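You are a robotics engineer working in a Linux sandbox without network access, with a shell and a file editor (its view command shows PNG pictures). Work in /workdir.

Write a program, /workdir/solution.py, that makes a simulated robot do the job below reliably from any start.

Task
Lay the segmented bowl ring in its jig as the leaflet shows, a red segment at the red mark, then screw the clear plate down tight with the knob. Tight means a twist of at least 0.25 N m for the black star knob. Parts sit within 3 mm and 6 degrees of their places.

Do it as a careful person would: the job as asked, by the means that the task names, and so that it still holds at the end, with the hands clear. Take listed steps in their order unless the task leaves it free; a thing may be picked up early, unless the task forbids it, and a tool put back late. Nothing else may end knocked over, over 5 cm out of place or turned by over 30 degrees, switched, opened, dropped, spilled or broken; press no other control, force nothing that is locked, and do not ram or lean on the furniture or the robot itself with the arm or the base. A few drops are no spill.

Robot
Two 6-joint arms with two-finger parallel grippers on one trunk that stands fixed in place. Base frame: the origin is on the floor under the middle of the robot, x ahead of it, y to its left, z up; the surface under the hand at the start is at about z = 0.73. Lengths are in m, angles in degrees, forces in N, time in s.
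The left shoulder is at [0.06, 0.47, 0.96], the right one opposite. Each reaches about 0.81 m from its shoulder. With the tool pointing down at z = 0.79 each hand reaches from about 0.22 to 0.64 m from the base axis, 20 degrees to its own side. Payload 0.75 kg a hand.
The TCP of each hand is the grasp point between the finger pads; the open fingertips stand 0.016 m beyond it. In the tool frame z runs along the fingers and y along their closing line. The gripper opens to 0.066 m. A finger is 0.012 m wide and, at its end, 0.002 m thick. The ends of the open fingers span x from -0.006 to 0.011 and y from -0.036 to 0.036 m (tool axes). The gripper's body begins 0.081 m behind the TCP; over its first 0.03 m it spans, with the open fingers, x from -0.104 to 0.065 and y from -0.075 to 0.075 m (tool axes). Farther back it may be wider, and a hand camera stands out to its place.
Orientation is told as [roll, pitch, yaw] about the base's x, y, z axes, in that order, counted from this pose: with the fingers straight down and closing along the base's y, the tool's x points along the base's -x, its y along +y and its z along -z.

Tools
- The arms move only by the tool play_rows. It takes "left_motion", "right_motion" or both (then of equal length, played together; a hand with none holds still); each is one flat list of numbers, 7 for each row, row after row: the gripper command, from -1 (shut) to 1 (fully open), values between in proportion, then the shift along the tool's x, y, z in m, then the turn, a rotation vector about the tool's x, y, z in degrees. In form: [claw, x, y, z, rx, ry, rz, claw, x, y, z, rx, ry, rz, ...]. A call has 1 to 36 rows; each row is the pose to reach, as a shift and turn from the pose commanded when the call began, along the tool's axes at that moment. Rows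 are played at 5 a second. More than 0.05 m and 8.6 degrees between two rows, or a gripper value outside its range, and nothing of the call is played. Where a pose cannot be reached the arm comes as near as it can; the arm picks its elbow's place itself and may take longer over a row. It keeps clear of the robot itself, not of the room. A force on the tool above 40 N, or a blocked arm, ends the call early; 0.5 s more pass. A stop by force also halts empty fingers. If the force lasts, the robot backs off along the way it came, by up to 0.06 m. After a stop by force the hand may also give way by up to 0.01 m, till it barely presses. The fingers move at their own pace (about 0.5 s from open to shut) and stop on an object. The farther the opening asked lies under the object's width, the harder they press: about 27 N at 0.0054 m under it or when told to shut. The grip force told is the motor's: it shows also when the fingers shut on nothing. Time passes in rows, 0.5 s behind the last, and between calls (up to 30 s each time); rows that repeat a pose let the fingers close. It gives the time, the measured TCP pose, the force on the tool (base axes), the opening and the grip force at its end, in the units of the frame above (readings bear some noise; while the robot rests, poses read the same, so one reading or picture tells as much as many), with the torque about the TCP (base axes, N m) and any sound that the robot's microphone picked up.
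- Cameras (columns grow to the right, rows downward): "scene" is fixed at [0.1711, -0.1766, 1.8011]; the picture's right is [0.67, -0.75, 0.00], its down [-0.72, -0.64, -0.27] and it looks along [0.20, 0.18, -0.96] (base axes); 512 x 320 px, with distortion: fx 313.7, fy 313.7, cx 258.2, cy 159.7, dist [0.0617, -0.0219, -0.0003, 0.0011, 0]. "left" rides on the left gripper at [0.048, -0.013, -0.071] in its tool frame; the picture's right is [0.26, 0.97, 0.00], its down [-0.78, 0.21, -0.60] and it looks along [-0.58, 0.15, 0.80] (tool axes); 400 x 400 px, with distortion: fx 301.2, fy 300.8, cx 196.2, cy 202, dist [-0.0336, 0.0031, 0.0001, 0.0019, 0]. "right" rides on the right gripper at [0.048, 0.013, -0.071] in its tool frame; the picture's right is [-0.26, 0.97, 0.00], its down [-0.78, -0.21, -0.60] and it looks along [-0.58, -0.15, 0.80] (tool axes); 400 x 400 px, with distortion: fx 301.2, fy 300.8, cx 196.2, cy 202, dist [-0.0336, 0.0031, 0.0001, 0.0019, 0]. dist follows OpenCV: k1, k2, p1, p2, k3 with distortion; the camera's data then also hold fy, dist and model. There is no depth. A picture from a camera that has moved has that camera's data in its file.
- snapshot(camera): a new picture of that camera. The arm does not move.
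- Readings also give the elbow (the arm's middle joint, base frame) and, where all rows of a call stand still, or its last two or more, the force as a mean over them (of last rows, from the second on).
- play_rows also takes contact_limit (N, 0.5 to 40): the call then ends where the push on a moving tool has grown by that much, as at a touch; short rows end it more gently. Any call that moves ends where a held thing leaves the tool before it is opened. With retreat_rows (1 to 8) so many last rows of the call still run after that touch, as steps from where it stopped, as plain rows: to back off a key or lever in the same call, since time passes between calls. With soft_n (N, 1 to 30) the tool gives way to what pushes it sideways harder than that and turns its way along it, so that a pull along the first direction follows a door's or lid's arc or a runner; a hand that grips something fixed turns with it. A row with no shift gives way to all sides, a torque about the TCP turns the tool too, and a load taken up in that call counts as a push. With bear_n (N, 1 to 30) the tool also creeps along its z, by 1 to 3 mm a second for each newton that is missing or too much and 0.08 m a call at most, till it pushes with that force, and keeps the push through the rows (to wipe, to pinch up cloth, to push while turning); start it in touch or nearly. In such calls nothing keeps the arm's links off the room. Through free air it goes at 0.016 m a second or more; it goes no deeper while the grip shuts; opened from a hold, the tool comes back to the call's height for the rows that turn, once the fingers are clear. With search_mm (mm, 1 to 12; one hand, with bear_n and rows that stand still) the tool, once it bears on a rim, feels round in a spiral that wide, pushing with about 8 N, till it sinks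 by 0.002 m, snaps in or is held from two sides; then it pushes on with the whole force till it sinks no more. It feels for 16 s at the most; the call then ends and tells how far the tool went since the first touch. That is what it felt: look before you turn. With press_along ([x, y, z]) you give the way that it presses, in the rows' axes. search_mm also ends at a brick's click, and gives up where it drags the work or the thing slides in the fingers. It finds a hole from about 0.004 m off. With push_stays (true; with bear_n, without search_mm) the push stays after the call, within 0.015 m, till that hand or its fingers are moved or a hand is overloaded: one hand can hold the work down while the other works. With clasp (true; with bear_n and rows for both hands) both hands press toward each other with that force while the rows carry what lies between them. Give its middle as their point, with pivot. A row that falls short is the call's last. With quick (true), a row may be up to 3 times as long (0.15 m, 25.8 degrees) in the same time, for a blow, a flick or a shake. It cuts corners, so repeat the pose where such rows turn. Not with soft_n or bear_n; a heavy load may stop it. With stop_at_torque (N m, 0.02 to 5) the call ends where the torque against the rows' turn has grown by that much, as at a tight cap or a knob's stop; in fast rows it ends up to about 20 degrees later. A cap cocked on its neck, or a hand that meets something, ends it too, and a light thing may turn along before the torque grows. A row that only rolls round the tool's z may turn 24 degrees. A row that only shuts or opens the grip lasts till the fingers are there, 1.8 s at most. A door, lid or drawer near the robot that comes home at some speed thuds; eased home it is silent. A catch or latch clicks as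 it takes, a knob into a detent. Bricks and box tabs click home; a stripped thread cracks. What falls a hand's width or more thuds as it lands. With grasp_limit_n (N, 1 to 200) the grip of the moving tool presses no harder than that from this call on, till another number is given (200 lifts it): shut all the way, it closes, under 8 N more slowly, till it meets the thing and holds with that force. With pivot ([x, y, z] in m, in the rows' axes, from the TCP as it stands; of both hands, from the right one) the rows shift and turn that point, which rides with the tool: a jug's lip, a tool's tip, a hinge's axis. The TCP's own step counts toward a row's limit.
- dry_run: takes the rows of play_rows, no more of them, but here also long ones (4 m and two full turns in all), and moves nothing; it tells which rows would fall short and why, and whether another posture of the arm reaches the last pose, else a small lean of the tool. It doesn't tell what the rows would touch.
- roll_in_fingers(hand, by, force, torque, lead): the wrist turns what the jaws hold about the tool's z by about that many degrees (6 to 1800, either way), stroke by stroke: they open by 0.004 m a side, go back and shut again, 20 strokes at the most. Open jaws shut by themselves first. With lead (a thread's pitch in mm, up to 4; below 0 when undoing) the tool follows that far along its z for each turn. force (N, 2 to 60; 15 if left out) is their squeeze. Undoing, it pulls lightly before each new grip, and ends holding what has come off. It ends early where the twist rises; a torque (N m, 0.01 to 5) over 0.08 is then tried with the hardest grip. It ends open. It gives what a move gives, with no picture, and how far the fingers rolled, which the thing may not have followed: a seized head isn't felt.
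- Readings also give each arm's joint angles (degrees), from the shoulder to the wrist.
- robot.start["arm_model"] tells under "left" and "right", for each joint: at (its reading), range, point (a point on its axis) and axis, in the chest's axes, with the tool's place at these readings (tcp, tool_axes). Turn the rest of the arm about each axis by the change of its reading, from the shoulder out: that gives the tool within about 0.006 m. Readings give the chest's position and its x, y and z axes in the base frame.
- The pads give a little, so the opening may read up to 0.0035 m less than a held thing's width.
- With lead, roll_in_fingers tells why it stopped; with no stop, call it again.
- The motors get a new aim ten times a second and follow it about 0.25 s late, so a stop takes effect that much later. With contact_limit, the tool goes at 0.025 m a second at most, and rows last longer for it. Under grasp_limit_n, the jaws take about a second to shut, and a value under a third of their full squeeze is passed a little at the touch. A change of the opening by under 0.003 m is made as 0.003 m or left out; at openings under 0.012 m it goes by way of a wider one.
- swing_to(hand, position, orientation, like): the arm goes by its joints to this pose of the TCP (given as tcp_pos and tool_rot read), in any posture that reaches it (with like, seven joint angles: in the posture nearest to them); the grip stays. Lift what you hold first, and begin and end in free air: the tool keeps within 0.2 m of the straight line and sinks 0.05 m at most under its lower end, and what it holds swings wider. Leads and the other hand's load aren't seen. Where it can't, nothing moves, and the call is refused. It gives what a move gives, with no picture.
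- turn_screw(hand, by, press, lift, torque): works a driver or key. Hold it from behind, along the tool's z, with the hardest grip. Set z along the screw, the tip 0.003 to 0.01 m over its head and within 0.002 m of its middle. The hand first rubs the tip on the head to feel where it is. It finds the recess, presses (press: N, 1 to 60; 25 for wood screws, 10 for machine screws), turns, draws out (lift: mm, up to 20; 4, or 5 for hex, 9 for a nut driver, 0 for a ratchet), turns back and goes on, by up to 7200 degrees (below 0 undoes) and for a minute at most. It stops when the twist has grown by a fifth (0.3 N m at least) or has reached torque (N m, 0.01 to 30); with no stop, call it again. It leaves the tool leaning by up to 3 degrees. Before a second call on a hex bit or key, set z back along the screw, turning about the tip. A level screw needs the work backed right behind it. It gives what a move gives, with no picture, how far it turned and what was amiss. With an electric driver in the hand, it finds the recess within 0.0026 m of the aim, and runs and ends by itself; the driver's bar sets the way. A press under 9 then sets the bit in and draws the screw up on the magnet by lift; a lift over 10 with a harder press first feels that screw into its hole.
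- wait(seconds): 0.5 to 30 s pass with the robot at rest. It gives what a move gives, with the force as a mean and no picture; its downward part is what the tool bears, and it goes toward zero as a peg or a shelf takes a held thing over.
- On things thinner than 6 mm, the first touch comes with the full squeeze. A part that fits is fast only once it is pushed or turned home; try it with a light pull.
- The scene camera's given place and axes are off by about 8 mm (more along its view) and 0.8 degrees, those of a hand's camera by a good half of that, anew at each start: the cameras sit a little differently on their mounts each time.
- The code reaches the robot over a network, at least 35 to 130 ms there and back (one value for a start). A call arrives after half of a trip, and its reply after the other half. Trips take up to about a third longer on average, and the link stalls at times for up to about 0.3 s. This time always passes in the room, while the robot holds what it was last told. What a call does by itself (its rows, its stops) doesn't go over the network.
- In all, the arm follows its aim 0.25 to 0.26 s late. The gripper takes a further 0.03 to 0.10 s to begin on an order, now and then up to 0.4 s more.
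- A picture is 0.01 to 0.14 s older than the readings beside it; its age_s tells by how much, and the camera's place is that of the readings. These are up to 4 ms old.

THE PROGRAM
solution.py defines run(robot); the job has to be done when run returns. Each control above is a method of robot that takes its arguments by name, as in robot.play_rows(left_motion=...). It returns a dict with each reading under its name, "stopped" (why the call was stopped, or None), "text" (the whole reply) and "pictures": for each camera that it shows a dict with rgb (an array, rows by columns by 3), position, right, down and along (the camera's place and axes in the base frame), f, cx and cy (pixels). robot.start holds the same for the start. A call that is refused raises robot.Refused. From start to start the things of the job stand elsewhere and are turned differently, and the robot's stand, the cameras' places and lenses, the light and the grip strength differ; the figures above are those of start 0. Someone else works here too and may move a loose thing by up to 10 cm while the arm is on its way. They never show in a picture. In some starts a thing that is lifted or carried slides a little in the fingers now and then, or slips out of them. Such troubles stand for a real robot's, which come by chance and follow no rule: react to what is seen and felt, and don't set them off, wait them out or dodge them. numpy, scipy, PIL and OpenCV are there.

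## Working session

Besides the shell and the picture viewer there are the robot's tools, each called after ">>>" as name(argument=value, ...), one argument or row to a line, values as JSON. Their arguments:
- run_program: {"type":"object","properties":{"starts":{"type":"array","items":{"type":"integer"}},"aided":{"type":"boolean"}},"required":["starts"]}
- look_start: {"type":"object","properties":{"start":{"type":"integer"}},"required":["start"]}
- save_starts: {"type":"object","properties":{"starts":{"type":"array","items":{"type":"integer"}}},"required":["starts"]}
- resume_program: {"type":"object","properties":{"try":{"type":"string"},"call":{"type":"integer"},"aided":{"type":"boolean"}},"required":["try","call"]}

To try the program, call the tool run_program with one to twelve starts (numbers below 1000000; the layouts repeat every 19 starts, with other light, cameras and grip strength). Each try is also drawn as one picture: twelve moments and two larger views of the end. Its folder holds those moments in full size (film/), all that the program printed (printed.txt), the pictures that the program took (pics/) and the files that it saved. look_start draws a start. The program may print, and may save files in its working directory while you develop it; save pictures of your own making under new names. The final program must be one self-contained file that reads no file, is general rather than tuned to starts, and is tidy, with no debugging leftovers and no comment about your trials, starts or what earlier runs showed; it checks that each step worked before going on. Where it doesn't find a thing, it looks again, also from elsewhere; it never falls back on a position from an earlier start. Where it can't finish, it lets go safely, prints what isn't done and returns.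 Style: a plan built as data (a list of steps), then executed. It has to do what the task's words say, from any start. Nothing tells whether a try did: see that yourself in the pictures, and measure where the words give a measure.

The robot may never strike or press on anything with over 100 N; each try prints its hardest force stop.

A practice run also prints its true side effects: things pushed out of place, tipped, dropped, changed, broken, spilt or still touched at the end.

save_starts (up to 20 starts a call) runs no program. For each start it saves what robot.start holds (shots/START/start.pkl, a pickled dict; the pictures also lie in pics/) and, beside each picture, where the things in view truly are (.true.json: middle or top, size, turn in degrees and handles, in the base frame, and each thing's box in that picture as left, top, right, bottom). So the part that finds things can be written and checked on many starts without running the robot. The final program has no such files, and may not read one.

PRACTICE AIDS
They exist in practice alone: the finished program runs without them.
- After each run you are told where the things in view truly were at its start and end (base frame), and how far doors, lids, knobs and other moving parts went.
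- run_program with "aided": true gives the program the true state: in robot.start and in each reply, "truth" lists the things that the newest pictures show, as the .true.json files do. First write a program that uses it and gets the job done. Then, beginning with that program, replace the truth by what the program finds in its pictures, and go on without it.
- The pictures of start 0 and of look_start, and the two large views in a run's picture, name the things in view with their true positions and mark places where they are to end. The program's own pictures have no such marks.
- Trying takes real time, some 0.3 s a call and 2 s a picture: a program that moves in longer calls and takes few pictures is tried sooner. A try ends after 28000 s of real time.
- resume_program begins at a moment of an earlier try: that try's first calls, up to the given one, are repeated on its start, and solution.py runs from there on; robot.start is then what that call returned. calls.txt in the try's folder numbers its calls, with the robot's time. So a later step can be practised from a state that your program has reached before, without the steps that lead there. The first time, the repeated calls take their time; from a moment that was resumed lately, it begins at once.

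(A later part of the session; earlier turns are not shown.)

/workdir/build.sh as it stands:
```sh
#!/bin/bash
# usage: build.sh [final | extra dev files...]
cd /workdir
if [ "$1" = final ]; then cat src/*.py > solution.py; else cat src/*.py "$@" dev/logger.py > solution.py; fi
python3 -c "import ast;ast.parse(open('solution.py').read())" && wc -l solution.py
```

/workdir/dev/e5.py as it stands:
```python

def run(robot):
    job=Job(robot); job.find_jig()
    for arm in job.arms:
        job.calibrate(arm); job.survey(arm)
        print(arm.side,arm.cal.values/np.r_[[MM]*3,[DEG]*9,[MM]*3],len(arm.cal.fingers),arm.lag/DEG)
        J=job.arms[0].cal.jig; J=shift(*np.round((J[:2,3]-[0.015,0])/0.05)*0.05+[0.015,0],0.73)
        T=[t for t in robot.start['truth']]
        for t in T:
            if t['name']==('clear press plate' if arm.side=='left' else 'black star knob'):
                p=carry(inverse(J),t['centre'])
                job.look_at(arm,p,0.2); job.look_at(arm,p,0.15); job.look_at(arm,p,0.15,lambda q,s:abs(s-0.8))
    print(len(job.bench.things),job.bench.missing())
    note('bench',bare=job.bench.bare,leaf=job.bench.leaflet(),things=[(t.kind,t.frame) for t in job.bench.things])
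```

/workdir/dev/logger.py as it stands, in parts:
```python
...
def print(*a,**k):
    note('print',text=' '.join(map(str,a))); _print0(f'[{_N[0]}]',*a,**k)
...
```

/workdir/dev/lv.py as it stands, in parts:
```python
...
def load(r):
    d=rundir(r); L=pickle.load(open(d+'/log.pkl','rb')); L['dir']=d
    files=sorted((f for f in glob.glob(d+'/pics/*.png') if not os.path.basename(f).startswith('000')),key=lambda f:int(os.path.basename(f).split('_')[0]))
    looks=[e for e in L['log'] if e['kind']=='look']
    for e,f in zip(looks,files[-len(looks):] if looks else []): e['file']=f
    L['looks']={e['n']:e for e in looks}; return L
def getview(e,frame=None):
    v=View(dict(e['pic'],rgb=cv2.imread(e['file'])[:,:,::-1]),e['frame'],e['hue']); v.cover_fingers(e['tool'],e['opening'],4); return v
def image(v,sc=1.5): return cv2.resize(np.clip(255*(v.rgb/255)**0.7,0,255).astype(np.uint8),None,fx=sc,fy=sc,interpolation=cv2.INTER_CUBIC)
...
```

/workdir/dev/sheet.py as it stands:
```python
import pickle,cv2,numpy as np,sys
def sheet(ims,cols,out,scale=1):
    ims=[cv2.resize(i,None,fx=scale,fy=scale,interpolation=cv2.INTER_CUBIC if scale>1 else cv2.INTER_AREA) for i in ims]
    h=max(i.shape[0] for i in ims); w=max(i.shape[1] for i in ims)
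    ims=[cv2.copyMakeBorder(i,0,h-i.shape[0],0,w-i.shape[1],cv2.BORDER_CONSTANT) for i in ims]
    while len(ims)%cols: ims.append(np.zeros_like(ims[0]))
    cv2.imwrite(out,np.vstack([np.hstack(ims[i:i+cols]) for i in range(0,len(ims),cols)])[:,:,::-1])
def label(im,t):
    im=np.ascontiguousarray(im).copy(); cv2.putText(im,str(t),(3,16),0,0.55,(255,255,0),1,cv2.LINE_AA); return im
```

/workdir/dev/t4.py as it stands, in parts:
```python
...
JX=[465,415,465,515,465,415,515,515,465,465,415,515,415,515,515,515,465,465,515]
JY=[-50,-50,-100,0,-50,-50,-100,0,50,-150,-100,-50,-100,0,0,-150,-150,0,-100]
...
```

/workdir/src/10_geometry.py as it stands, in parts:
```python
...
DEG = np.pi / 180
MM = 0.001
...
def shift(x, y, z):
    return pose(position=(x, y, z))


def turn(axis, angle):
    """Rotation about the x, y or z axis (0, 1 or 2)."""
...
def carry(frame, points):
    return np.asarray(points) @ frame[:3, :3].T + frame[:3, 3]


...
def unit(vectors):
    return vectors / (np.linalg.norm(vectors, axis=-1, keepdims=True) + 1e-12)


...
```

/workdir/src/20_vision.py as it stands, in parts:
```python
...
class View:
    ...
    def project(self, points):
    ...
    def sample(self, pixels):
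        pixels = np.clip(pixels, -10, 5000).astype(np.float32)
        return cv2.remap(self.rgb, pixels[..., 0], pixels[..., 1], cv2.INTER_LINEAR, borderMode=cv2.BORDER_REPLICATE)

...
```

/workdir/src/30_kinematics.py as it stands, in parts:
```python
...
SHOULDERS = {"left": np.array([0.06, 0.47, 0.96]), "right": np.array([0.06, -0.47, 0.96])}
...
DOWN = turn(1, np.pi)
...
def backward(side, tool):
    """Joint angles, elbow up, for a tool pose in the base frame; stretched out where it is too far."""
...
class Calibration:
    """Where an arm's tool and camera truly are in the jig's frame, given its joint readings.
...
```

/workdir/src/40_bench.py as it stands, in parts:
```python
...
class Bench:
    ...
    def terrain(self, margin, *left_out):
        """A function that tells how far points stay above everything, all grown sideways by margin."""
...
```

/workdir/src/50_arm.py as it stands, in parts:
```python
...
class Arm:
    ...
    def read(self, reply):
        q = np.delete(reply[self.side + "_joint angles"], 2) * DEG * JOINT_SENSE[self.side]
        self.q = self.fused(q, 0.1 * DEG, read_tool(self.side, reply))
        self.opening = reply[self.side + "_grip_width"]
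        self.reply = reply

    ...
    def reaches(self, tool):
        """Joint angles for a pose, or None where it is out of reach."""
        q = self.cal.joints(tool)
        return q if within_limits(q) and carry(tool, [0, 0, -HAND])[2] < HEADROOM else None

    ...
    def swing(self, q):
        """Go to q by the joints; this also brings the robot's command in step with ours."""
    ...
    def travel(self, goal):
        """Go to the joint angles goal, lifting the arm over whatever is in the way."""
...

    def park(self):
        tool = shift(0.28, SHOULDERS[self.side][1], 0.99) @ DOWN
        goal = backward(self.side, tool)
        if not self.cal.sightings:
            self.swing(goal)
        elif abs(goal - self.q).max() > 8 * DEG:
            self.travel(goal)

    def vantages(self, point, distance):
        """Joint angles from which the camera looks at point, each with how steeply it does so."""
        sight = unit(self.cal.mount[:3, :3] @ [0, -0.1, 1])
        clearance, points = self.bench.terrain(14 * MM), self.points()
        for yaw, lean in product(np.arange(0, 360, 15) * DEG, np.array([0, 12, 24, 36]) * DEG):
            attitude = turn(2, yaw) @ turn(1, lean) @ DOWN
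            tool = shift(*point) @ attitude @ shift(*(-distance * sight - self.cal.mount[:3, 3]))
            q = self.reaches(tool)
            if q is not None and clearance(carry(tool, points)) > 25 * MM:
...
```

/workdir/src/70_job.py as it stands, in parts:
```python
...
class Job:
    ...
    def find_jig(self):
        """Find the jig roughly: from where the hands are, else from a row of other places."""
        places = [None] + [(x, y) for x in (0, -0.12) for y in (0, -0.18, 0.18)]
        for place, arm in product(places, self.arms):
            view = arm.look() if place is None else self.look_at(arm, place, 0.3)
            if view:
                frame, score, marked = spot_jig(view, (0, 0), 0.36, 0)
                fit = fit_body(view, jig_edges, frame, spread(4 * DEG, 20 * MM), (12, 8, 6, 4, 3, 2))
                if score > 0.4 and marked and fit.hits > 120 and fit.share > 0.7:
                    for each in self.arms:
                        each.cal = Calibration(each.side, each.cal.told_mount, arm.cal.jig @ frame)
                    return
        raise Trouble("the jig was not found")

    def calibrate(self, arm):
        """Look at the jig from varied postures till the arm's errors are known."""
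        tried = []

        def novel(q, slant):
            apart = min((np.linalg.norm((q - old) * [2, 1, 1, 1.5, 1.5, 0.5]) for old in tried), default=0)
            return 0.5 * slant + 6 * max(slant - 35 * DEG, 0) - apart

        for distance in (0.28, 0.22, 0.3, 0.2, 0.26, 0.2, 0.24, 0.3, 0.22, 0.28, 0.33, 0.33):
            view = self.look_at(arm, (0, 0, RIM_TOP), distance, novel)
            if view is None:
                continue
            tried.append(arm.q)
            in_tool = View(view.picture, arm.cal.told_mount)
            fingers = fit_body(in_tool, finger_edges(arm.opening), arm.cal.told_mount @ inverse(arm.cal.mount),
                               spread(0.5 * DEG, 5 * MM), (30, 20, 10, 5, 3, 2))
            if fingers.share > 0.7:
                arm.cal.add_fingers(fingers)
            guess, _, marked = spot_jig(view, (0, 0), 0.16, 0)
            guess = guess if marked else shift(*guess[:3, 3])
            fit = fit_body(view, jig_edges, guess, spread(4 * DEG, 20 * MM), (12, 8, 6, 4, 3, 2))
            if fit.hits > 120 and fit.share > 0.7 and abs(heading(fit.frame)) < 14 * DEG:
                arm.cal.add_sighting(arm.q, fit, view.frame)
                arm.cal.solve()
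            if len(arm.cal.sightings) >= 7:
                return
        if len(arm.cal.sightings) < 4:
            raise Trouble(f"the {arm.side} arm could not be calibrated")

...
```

View /workdir/dev/a.png

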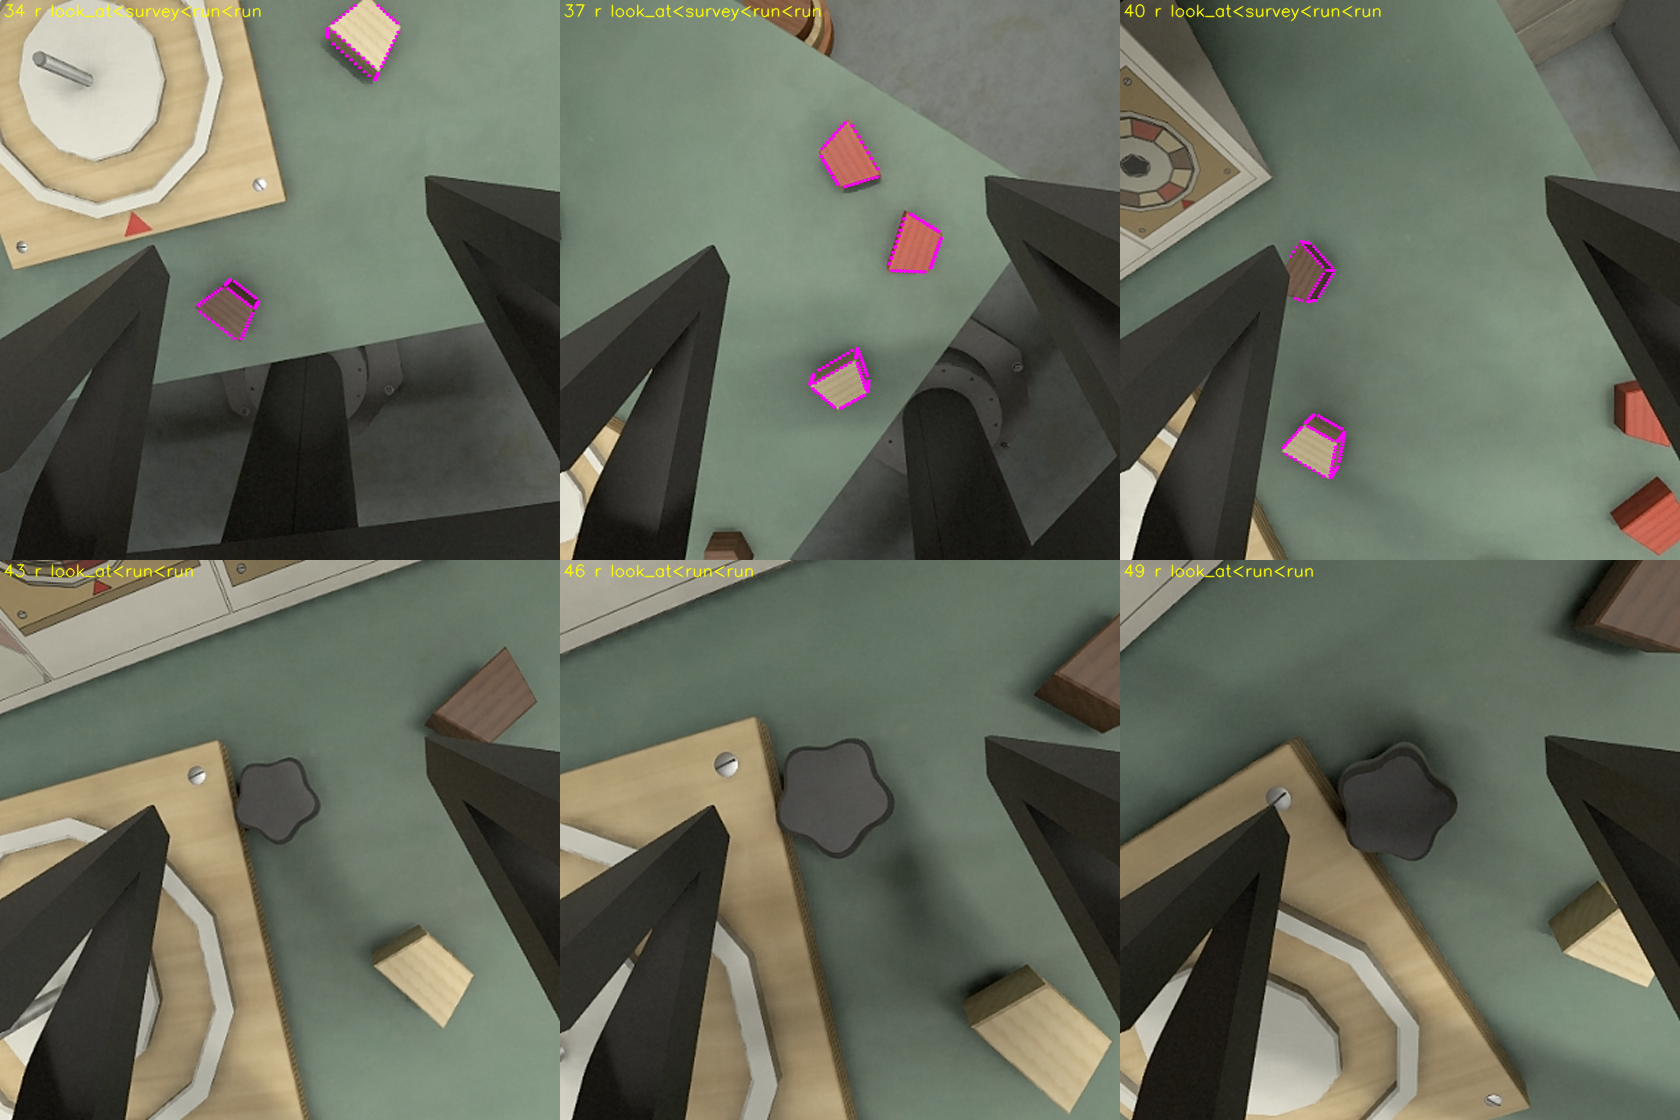

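```bash
cd /workdir && python3 - <<'EOF'
p='src/50_arm.py'; s=open(p).read()
a=s.index('    def park(self):')
s=s[:a]+'''    def park(self):
        goal = backward(self.side, shift(0.28, SHOULDERS[self.side][1], 0.99) @ DOWN)
        if abs(goal - self.q).max() > 8 * DEG:
            self.travel(goal) if self.in_step or self.cal.sightings else self.swing(goal)

    def vantages(self, point, distance):
        """Joint angles from which the camera looks at point, each with how far it is from a close, steep view."""
        sight = unit(self.cal.mount[:3, :3] @ [0, -0.1, 1])
        clearance, points = self.bench.terrain(14 * MM), self.points()
        for yaw, lean, farther in product(np.arange(0, 360, 12) * DEG, np.arange(-18, 43, 12) * DEG, (1, 1.35)):
            attitude = turn(2, yaw) @ turn(1, lean) @ DOWN
            tool = shift(*point) @ attitude @ shift(*(-distance * farther * sight - self.cal.mount[:3, 3]))
            q = self.reaches(tool)
            if q is not None and clearance(carry(tool, points)) > 25 * MM:
                yield q, np.arccos(-carry(attitude, sight)[2]) + farther - 1
'''
open(p,'w').write(s)
p='src/70_job.py'; s=open(p).read()
s=s.replace('''                    for each in self.arms:
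                        each.cal = Calibration(each.side, each.cal.told_mount, arm.cal.jig @ frame)
''','''                    jig = arm.cal.jig @ frame
                    for each in self.arms:
                        each.cal = Calibration(each.side, each.cal.told_mount, jig)
''').replace('6 * max(slant - 35 * DEG, 0)','3 * max(slant - 40 * DEG, 0)').replace('(0.28, 0.22, 0.3, 0.2, 0.26, 0.2, 0.24, 0.3, 0.22, 0.28, 0.33, 0.33)','(0.28, 0.22, 0.26, 0.2) * 3')
open(p,'w').write(s)
EOF
sed -i 's/job.look_at(arm,p,0.15,lambda q,s:abs(s-0.8))/job.look_at(arm,p,0.13,lambda q,s:-s)/' dev/e5.py; ./build.sh dev/e5.py
```

```text
991 solution.py
```

>>> run_program(
  starts=[15,1],
  aided=true,
)

```text
start 15: the program ran to its end; ended at 170 s after 65 calls; force stops 0; side effects: none; picture: runs/009_start15/film.png
truly, at the start (base frame, m): red segment middle [0.398, 0.043, 0.741], turned -61.0 degrees; pale segment middle [0.564, -0.289, 0.741], turned 149.0 degrees; dark segment middle [0.366, -0.154, 0.741], turned -89.0 degrees; pale segment middle [0.386, -0.364, 0.741], turned 178.0 degrees; red segment middle [0.53, -0.525, 0.741], turned -25.0 degrees; pale segment middle [0.358, 0.177, 0.741], turned -85.0 degrees; dark segment middle [0.37, -0.222, 0.741], turned 170.0 degrees; pale segment middle [0.376, 0.123, 0.741], turned 1.0 degrees; red segment middle [0.383, -0.488, 0.741], turned 165.0 degrees; pale segment middle [0.531, 0.229, 0.741], turned -75.0 degrees; dark segment middle [0.485, -0.414, 0.741], turned 58.0 degrees; pale segment middle [0.459, 0.005, 0.741], turned 99.0 degrees; clear press plate middle [0.58, 0.091, 0.742], turned -81.0 degrees; black star knob middle [0.464, -0.283, 0.742], turned 13.0 degrees
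truly, at the end (base frame, m): red segment middle [0.398, 0.043, 0.741], turned -61.0 degrees; pale segment middle [0.564, -0.289, 0.741], turned 149.0 degrees; dark segment middle [0.366, -0.154, 0.741], turned -89.0 degrees; pale segment middle [0.386, -0.364, 0.741], turned 178.0 degrees; red segment middle [0.53, -0.525, 0.741], turned -25.0 degrees; pale segment middle [0.358, 0.177, 0.741], turned -85.0 degrees; dark segment middle [0.37, -0.222, 0.741], turned 170.0 degrees; pale segment middle [0.376, 0.123, 0.741], turned 1.0 degrees; red segment middle [0.383, -0.488, 0.741], turned 165.0 degrees; dark segment middle [0.485, -0.414, 0.741], turned 58.0 degrees; clear press plate middle [0.634, 0.143, 0.742], turned -78.0 degrees; black star knob middle [0.464, -0.283, 0.742], turned 13.0 degrees; ring leaflet middle [0.784, -0.15, 0.863], turned -90.0 degrees
[29] right [ 511.31 -147.08  730.46    0.27   -0.22    0.23    0.89    0.32   -5.25    0.19   -0.04   -0.23   -4.37   -1.52    0.77] 7 [[ 0.03  3.    0.83  0.29  0.07  0.19]
 [-0.19  0.21  0.01 -0.19 -0.26 -0.38]]
[58] left [ 507.05 -158.23  729.6    -0.95   -0.23   -0.09   -2.58    0.14    0.54   -0.38    0.39   -0.29    6.22    1.42   -0.39] 7 [[ 0.14  2.89  0.55  0.13  0.43  0.22]
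 [-0.18  0.37 -0.07 -0.23 -0.01 -0.33]]
[65] 12 ['plate', 'knob']
calls 65 t 169.7 cpu 8

start 1: the program ran to its end; ended at 215 s after 69 calls; force stops 0; side effects: none; picture: runs/009_start1/film.png
truly, at the start (base frame, m): red segment middle [0.38, 0.241, 0.741], turned -134.0 degrees; pale segment middle [0.404, -0.244, 0.741], turned 80.0 degrees; dark segment middle [0.285, -0.012, 0.741], turned 150.0 degrees; pale segment middle [0.328, -0.231, 0.741], turned 175.0 degrees; red segment middle [0.406, -0.348, 0.741], turned 41.0 degrees; pale segment middle [0.291, 0.358, 0.741], turned 16.0 degrees; dark segment middle [0.252, -0.256, 0.741], turned -157.0 degrees; pale segment middle [0.25, 0.157, 0.741], turned -5.0 degrees; red segment middle [0.256, -0.413, 0.741], turned 157.0 degrees; pale segment middle [0.313, 0.238, 0.741], turned -138.0 degrees; dark segment middle [0.303, -0.331, 0.741], turned -88.0 degrees; pale segment middle [0.297, 0.092, 0.741], turned -165.0 degrees; clear press plate middle [0.549, 0.249, 0.742], turned 108.0 degrees; black star knob middle [0.468, -0.263, 0.742], turned 63.0 degrees; timber offcut middle [0.65, 0.19, 1.28], turned -94.0 degrees; timber offcut middle [0.65, 0.105, 1.282], turned -91.0 degrees
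truly, at the end (base frame, m): red segment middle [0.38, 0.241, 0.741], turned -134.0 degrees; dark segment middle [0.285, -0.012, 0.741], turned 150.0 degrees; pale segment middle [0.328, -0.231, 0.741], turned 175.0 degrees; red segment middle [0.406, -0.348, 0.741], turned 41.0 degrees; pale segment middle [0.291, 0.358, 0.741], turned 16.0 degrees; pale segment middle [0.25, 0.157, 0.741], turned -5.0 degrees; red segment middle [0.256, -0.413, 0.741], turned 157.0 degrees; pale segment middle [0.313, 0.238, 0.741], turned -138.0 degrees; dark segment middle [0.303, -0.331, 0.741], turned -88.0 degrees; pale segment middle [0.297, 0.092, 0.741], turned -165.0 degrees; clear press plate middle [0.549, 0.249, 0.742], turned 108.0 degrees; black star knob middle [0.468, -0.263, 0.742], turned 63.0 degrees; pale cross head middle [0.465, 0.545, 0.753], turned -12.0 degrees; dark wooden button middle [0.315, 0.53, 0.749], turned -90.0 degrees; ring leaflet middle [0.634, -0.082, 0.863], turned -90.0 degrees; brass cap nut middle [0.315, 0.575, 0.758], turned -90.0 degrees
[30] right [411.41 -47.6  731.38   0.2   -0.15  -0.08   0.98   0.59   2.65   0.02   0.71   0.51   1.99  -0.55  -0.64] 7 [[ 0.09  2.74  0.7   0.23  0.09  0.11]
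 [-0.14  0.35 -0.04 -0.2  -0.09 -0.24]]
[63] left [406.33 -55.32 730.    -0.99  -0.01   0.36  -1.84   0.51   3.05  -0.01   0.13   0.03  -7.27  -3.66   7.23] 6 [[ 0.16  2.69  0.66  0.4   0.16  0.13]
 [-0.15  0.4   0.12 -0.18 -0.25 -0.15]]
[69] 12 ['plate', 'knob']
calls 69 t 214.8 cpu 8
```

```bash
cd /workdir/dev && python3 lv.py s15 | grep -v fit | tail -16; python3 lv.py s15 | grep "fit jig" | tail -8; python3 - <<'EOF'
from lv import *
ims=[]
for r in ('s15','s1'):
    L=load(r); ns=list(L['looks'])[-4:]
    ims+=[label(image(getview(L['looks'][n]),1.2),f'{r} {n}') for n in ns]
    ns=[n for n,e in L['looks'].items() if e['arm']=='right' and e['who'].startswith('look_at<run')]
    ims+=[label(image(getview(L['looks'][n]),1.2),f'{r} {n}') for n in ns[-2:]]
sheet(ims,4,'a.png')
EOF
```

```text
52 l LOOK look_at<calibrate<run<run open 65.9
53 l travel<look_at<survey<run              at [-125.3  120.7  196. ] miss [-0.   0.1  0.   0.2  1.2  0.1] 
54 l LOOK look_at<survey<run<run open 65.9
55 l travel<look_at<survey<run              at [-128.9  350.5  196.5] miss [-0.4 -0.   0.1  0.  -2.6  0.7] 
56 l LOOK look_at<survey<run<run open 65.9
57 l travel<look_at<survey<run              at [ 70.4 318.9 196.8] miss [-0.2  0.1  0.  -1.7  0.1  0.9] 
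58 l LOOK look_at<survey<run<run open 65.9
58 PRINT left [ 507.05 -158.23  729.6    -0.95   -0.23   -0.09   -2.58    0.14    0.54   -0.38    0.39   -0.29    6.22    1.42   -0.39] 7 [[ 0.14  2.89  0.55  0.13  0.43  0.22]
 [-0.18  0.37 -0.07 -0.23 -0.01 -0.33]]
59 l travel<look_at<run<run                 at [ 64.4 255.  110.9] miss [-0.4 -0.3 -0.1  0.5 -1.9  2.1] 
60 l LOOK look_at<run<run open 65.9
61 l travel<look_at<run<run                 at [ 63.1 250.1  57. ] miss [-0.1  0.   0.1 -1.1  0.2 -2.3] 
62 l LOOK look_at<run<run open 65.9
64 l travel<look_at<run<run                 at [ 11.3 229.   57.1] miss [ 0.2  0.1 -0.2 -0.4  0.4 -4.2] 
65 l LOOK look_at<run<run open 65.9
65 PRINT 12 ['plate', 'knob']
23   fit jig_edges calibrate<run<run 309 0.96 d [ 0.   0.  -0.   0.   0.  -0.3]
39   fit jig_edges calibrate<run<run 264 1.00 d [ 1.3 -1.4  4.   0.7 -4.8 -3.6]
41   fit jig_edges calibrate<run<run 328 0.99 d [ 0.3 -1.6  2.3 -3.3  0.6  3. ]
44   fit jig_edges calibrate<run<run 301 0.95 d [ 0.4 -0.   1.4  0.9 -0.2 -0. ]
46   fit jig_edges calibrate<run<run 307 0.96 d [ 0.  -0.   1.3  0.3  1.1  0. ]
48   fit jig_edges calibrate<run<run 305 0.93 d [ 0.   0.   0.   0.1 -0.7 -0. ]
50   fit jig_edges calibrate<run<run 288 0.94 d [ 0.  -0.1  1.3  0.5  0.1  0.2]
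52   fit jig_edges calibrate<run<run 325 0.96 d [ 0.   0.  -0.1  0.1 -0.7 -0.1]
```

View /workdir/dev/a.png

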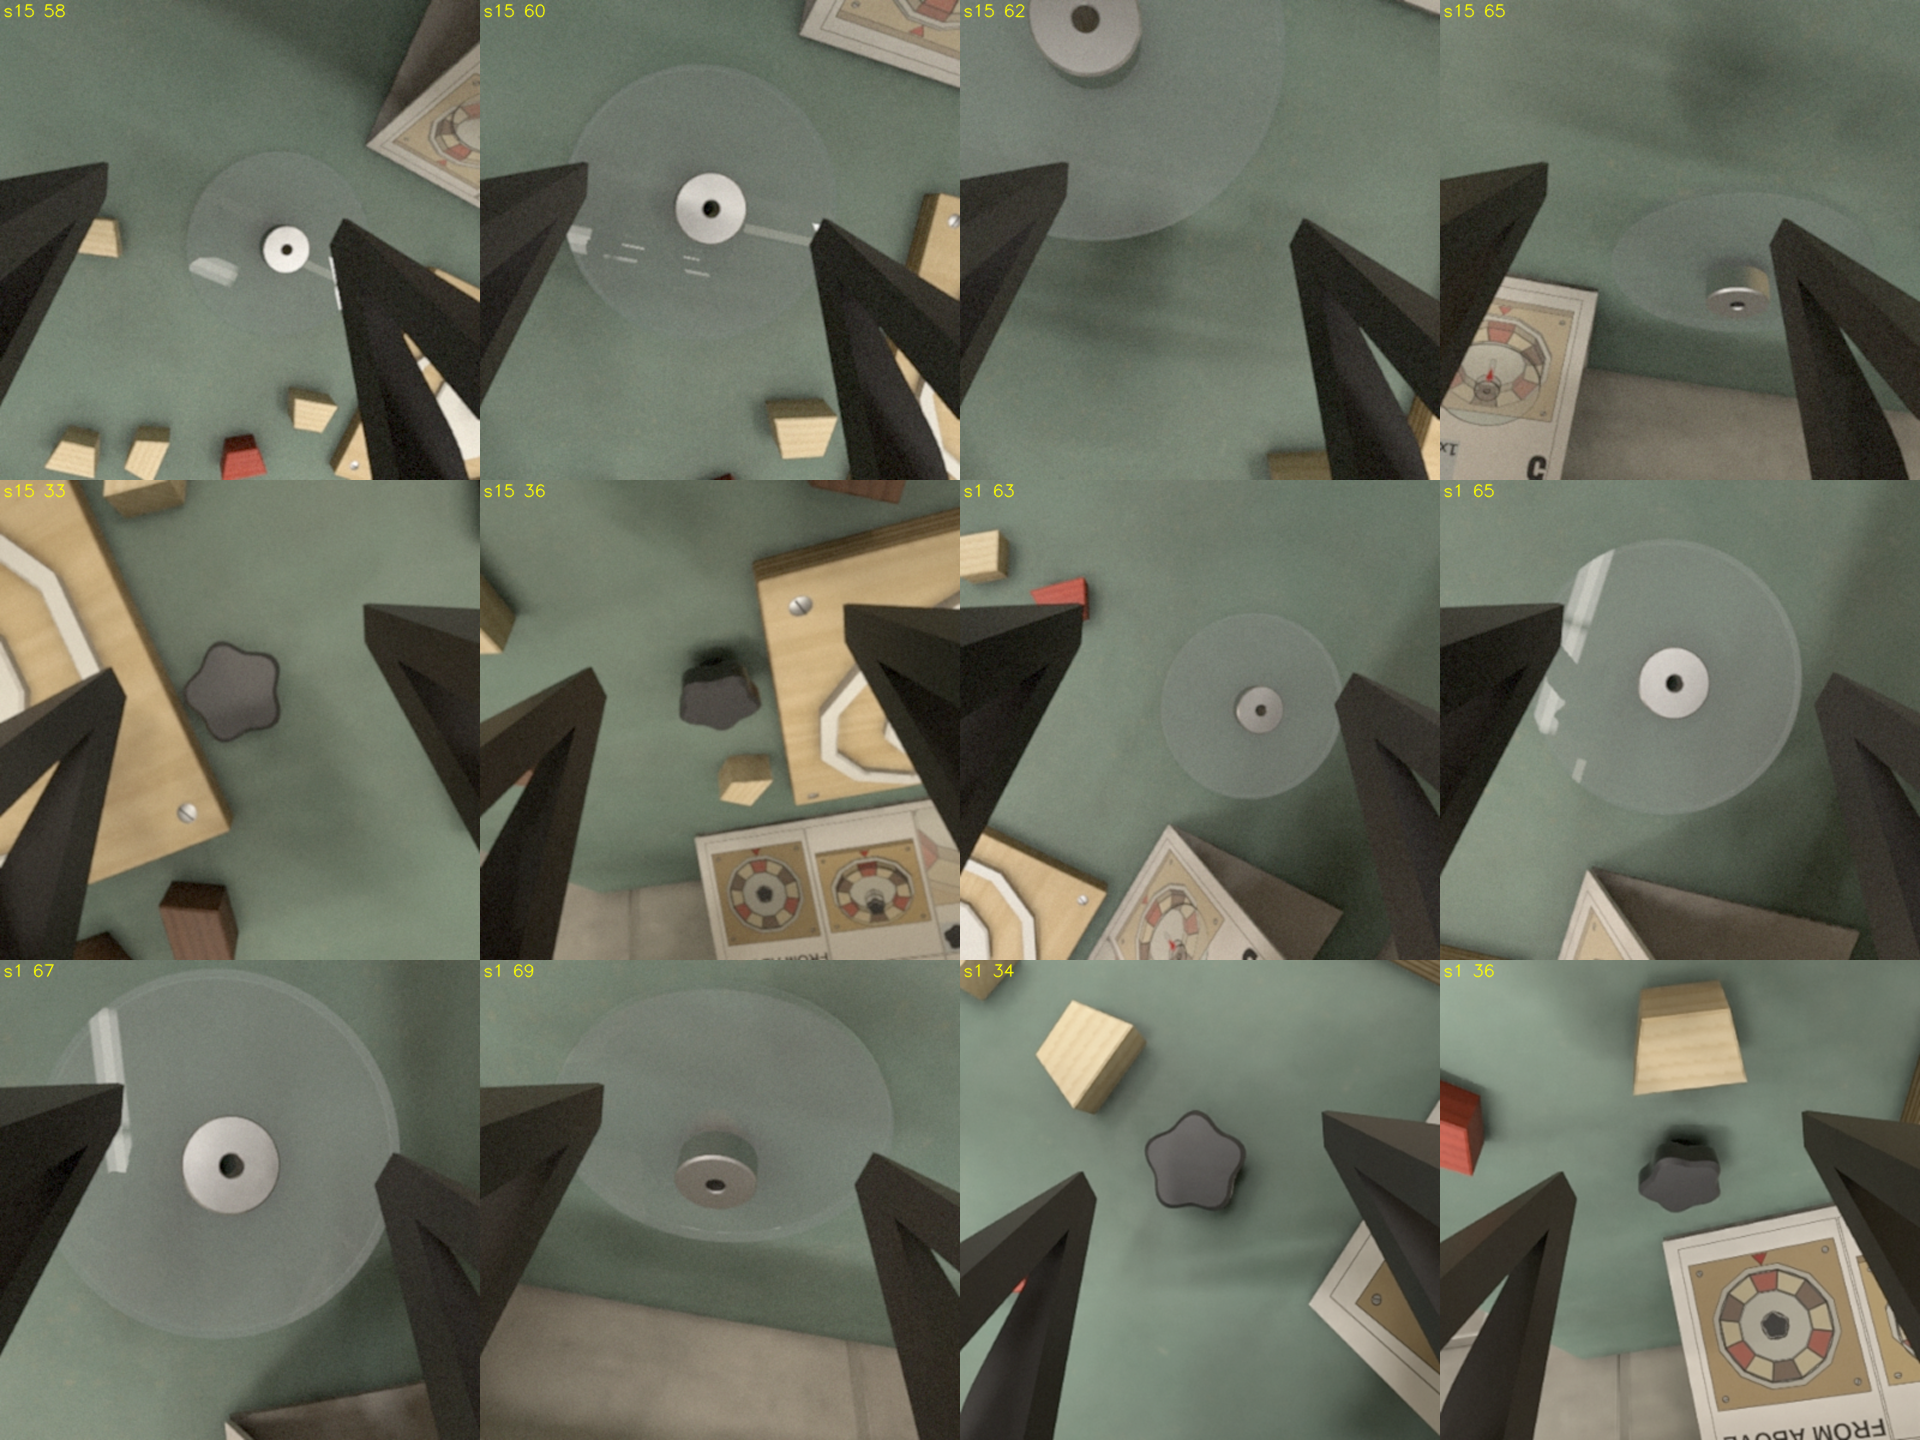

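```bash
cd /workdir/dev && cat > t6.py <<'EOF'
from lv import *
from t4 import JX,JY
ims=[]
def crop(v,c,half=55,sc=4.5):
    u=np.round(v.project(c)).astype(int); im=np.clip(255*(v.rgb/160)**0.7,0,255).astype(np.uint8)
    M=np.array([[sc,0,(half-u[0])*sc],[0,sc,(half-u[1])*sc]],float)
    return cv2.warpAffine(im,M,(int(2*half*sc),)*2,flags=cv2.INTER_CUBIC),lambda X:(v.project(X)-u+half)*sc
def ring(r,z,n=60): a=np.arange(n)*2*np.pi/n; return np.c_[r(a)*np.cos(a),r(a)*np.sin(a),np.full(n,z)]*MM
for r,ns,name in (('009_start15',(33,36),'black star knob'),('009_start1',(34,36),'black star knob'),('009_start1',(67,69),'clear press plate')):
    L=load(r if r.endswith('15') else 's1'); s=int(r.split('start')[1]); t=[t for t in L['start']['truth'] if t['name']==name][0]
    c=np.array([t['centre'][0]-JX[s]*MM,t['centre'][1]-JY[s]*MM,0]); yaw=t['yaw']*DEG
    for n in ns:
        v=getview(L['looks'][n]); im,pr=crop(v,c+[0,0,.016])
        if 'knob' in name:
            sets=[ring(lambda a:18.7+1.8*np.cos(5*(a-yaw)),22),ring(lambda a:18.7+1.8*np.cos(5*(a-yaw)),13),ring(lambda a:10+0*a,0)]
            if n==ns[0]:
                a=np.arange(360)*DEG; rr=np.arange(12,26,0.05)
                G=np.stack([rr*np.cos(a)[:,None],rr*np.sin(a)[:,None],np.full((360,len(rr)),21.)],-1)*MM+c
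                P=v.sample(v.project(G))[...,1]; D=gaussian_filter1d(P,8,axis=1,order=1); R=rr[D.argmax(1)]
                F=np.fft.rfft(R)/180; print('r0',abs(F[0])/2,'c',F[1].round(2),'a5 %.2f'%abs(F[5]),'phase',(-np.angle(F[5])/5/DEG).round(1),'yaw',t['yaw']%72,'a10',(F[10]*np.exp(-2j*np.angle(F[5]))).round(2),'a15',(F[15]*np.exp(-3j*np.angle(F[5]))).round(2))
        else: sets=[ring(lambda a:19+0*a,24),ring(lambda a:19+0*a,4),ring(lambda a:4.3+0*a,24,20)]
        for X,col in zip(sets,[(255,0,255),(0,255,255),(255,255,0)]):
            for u in pr(X+c): cv2.circle(im,tuple(np.round(u).astype(int)),1,col,-1)
        ims.append(im)
sheet(ims,3,'a.png')
EOF
python3 t6.py
```

```text
r0 19.01263888888899 c (-0.8-2.06j) a5 1.66 phase -0.6 yaw 13.0 a10 (-0.25+0.22j) a15 (0.11+0j)
r0 19.07861111111121 c (0.27-0.54j) a5 1.90 phase -27.5 yaw 63.0 a10 (0.16-0.21j) a15 (0.06-0.02j)
```

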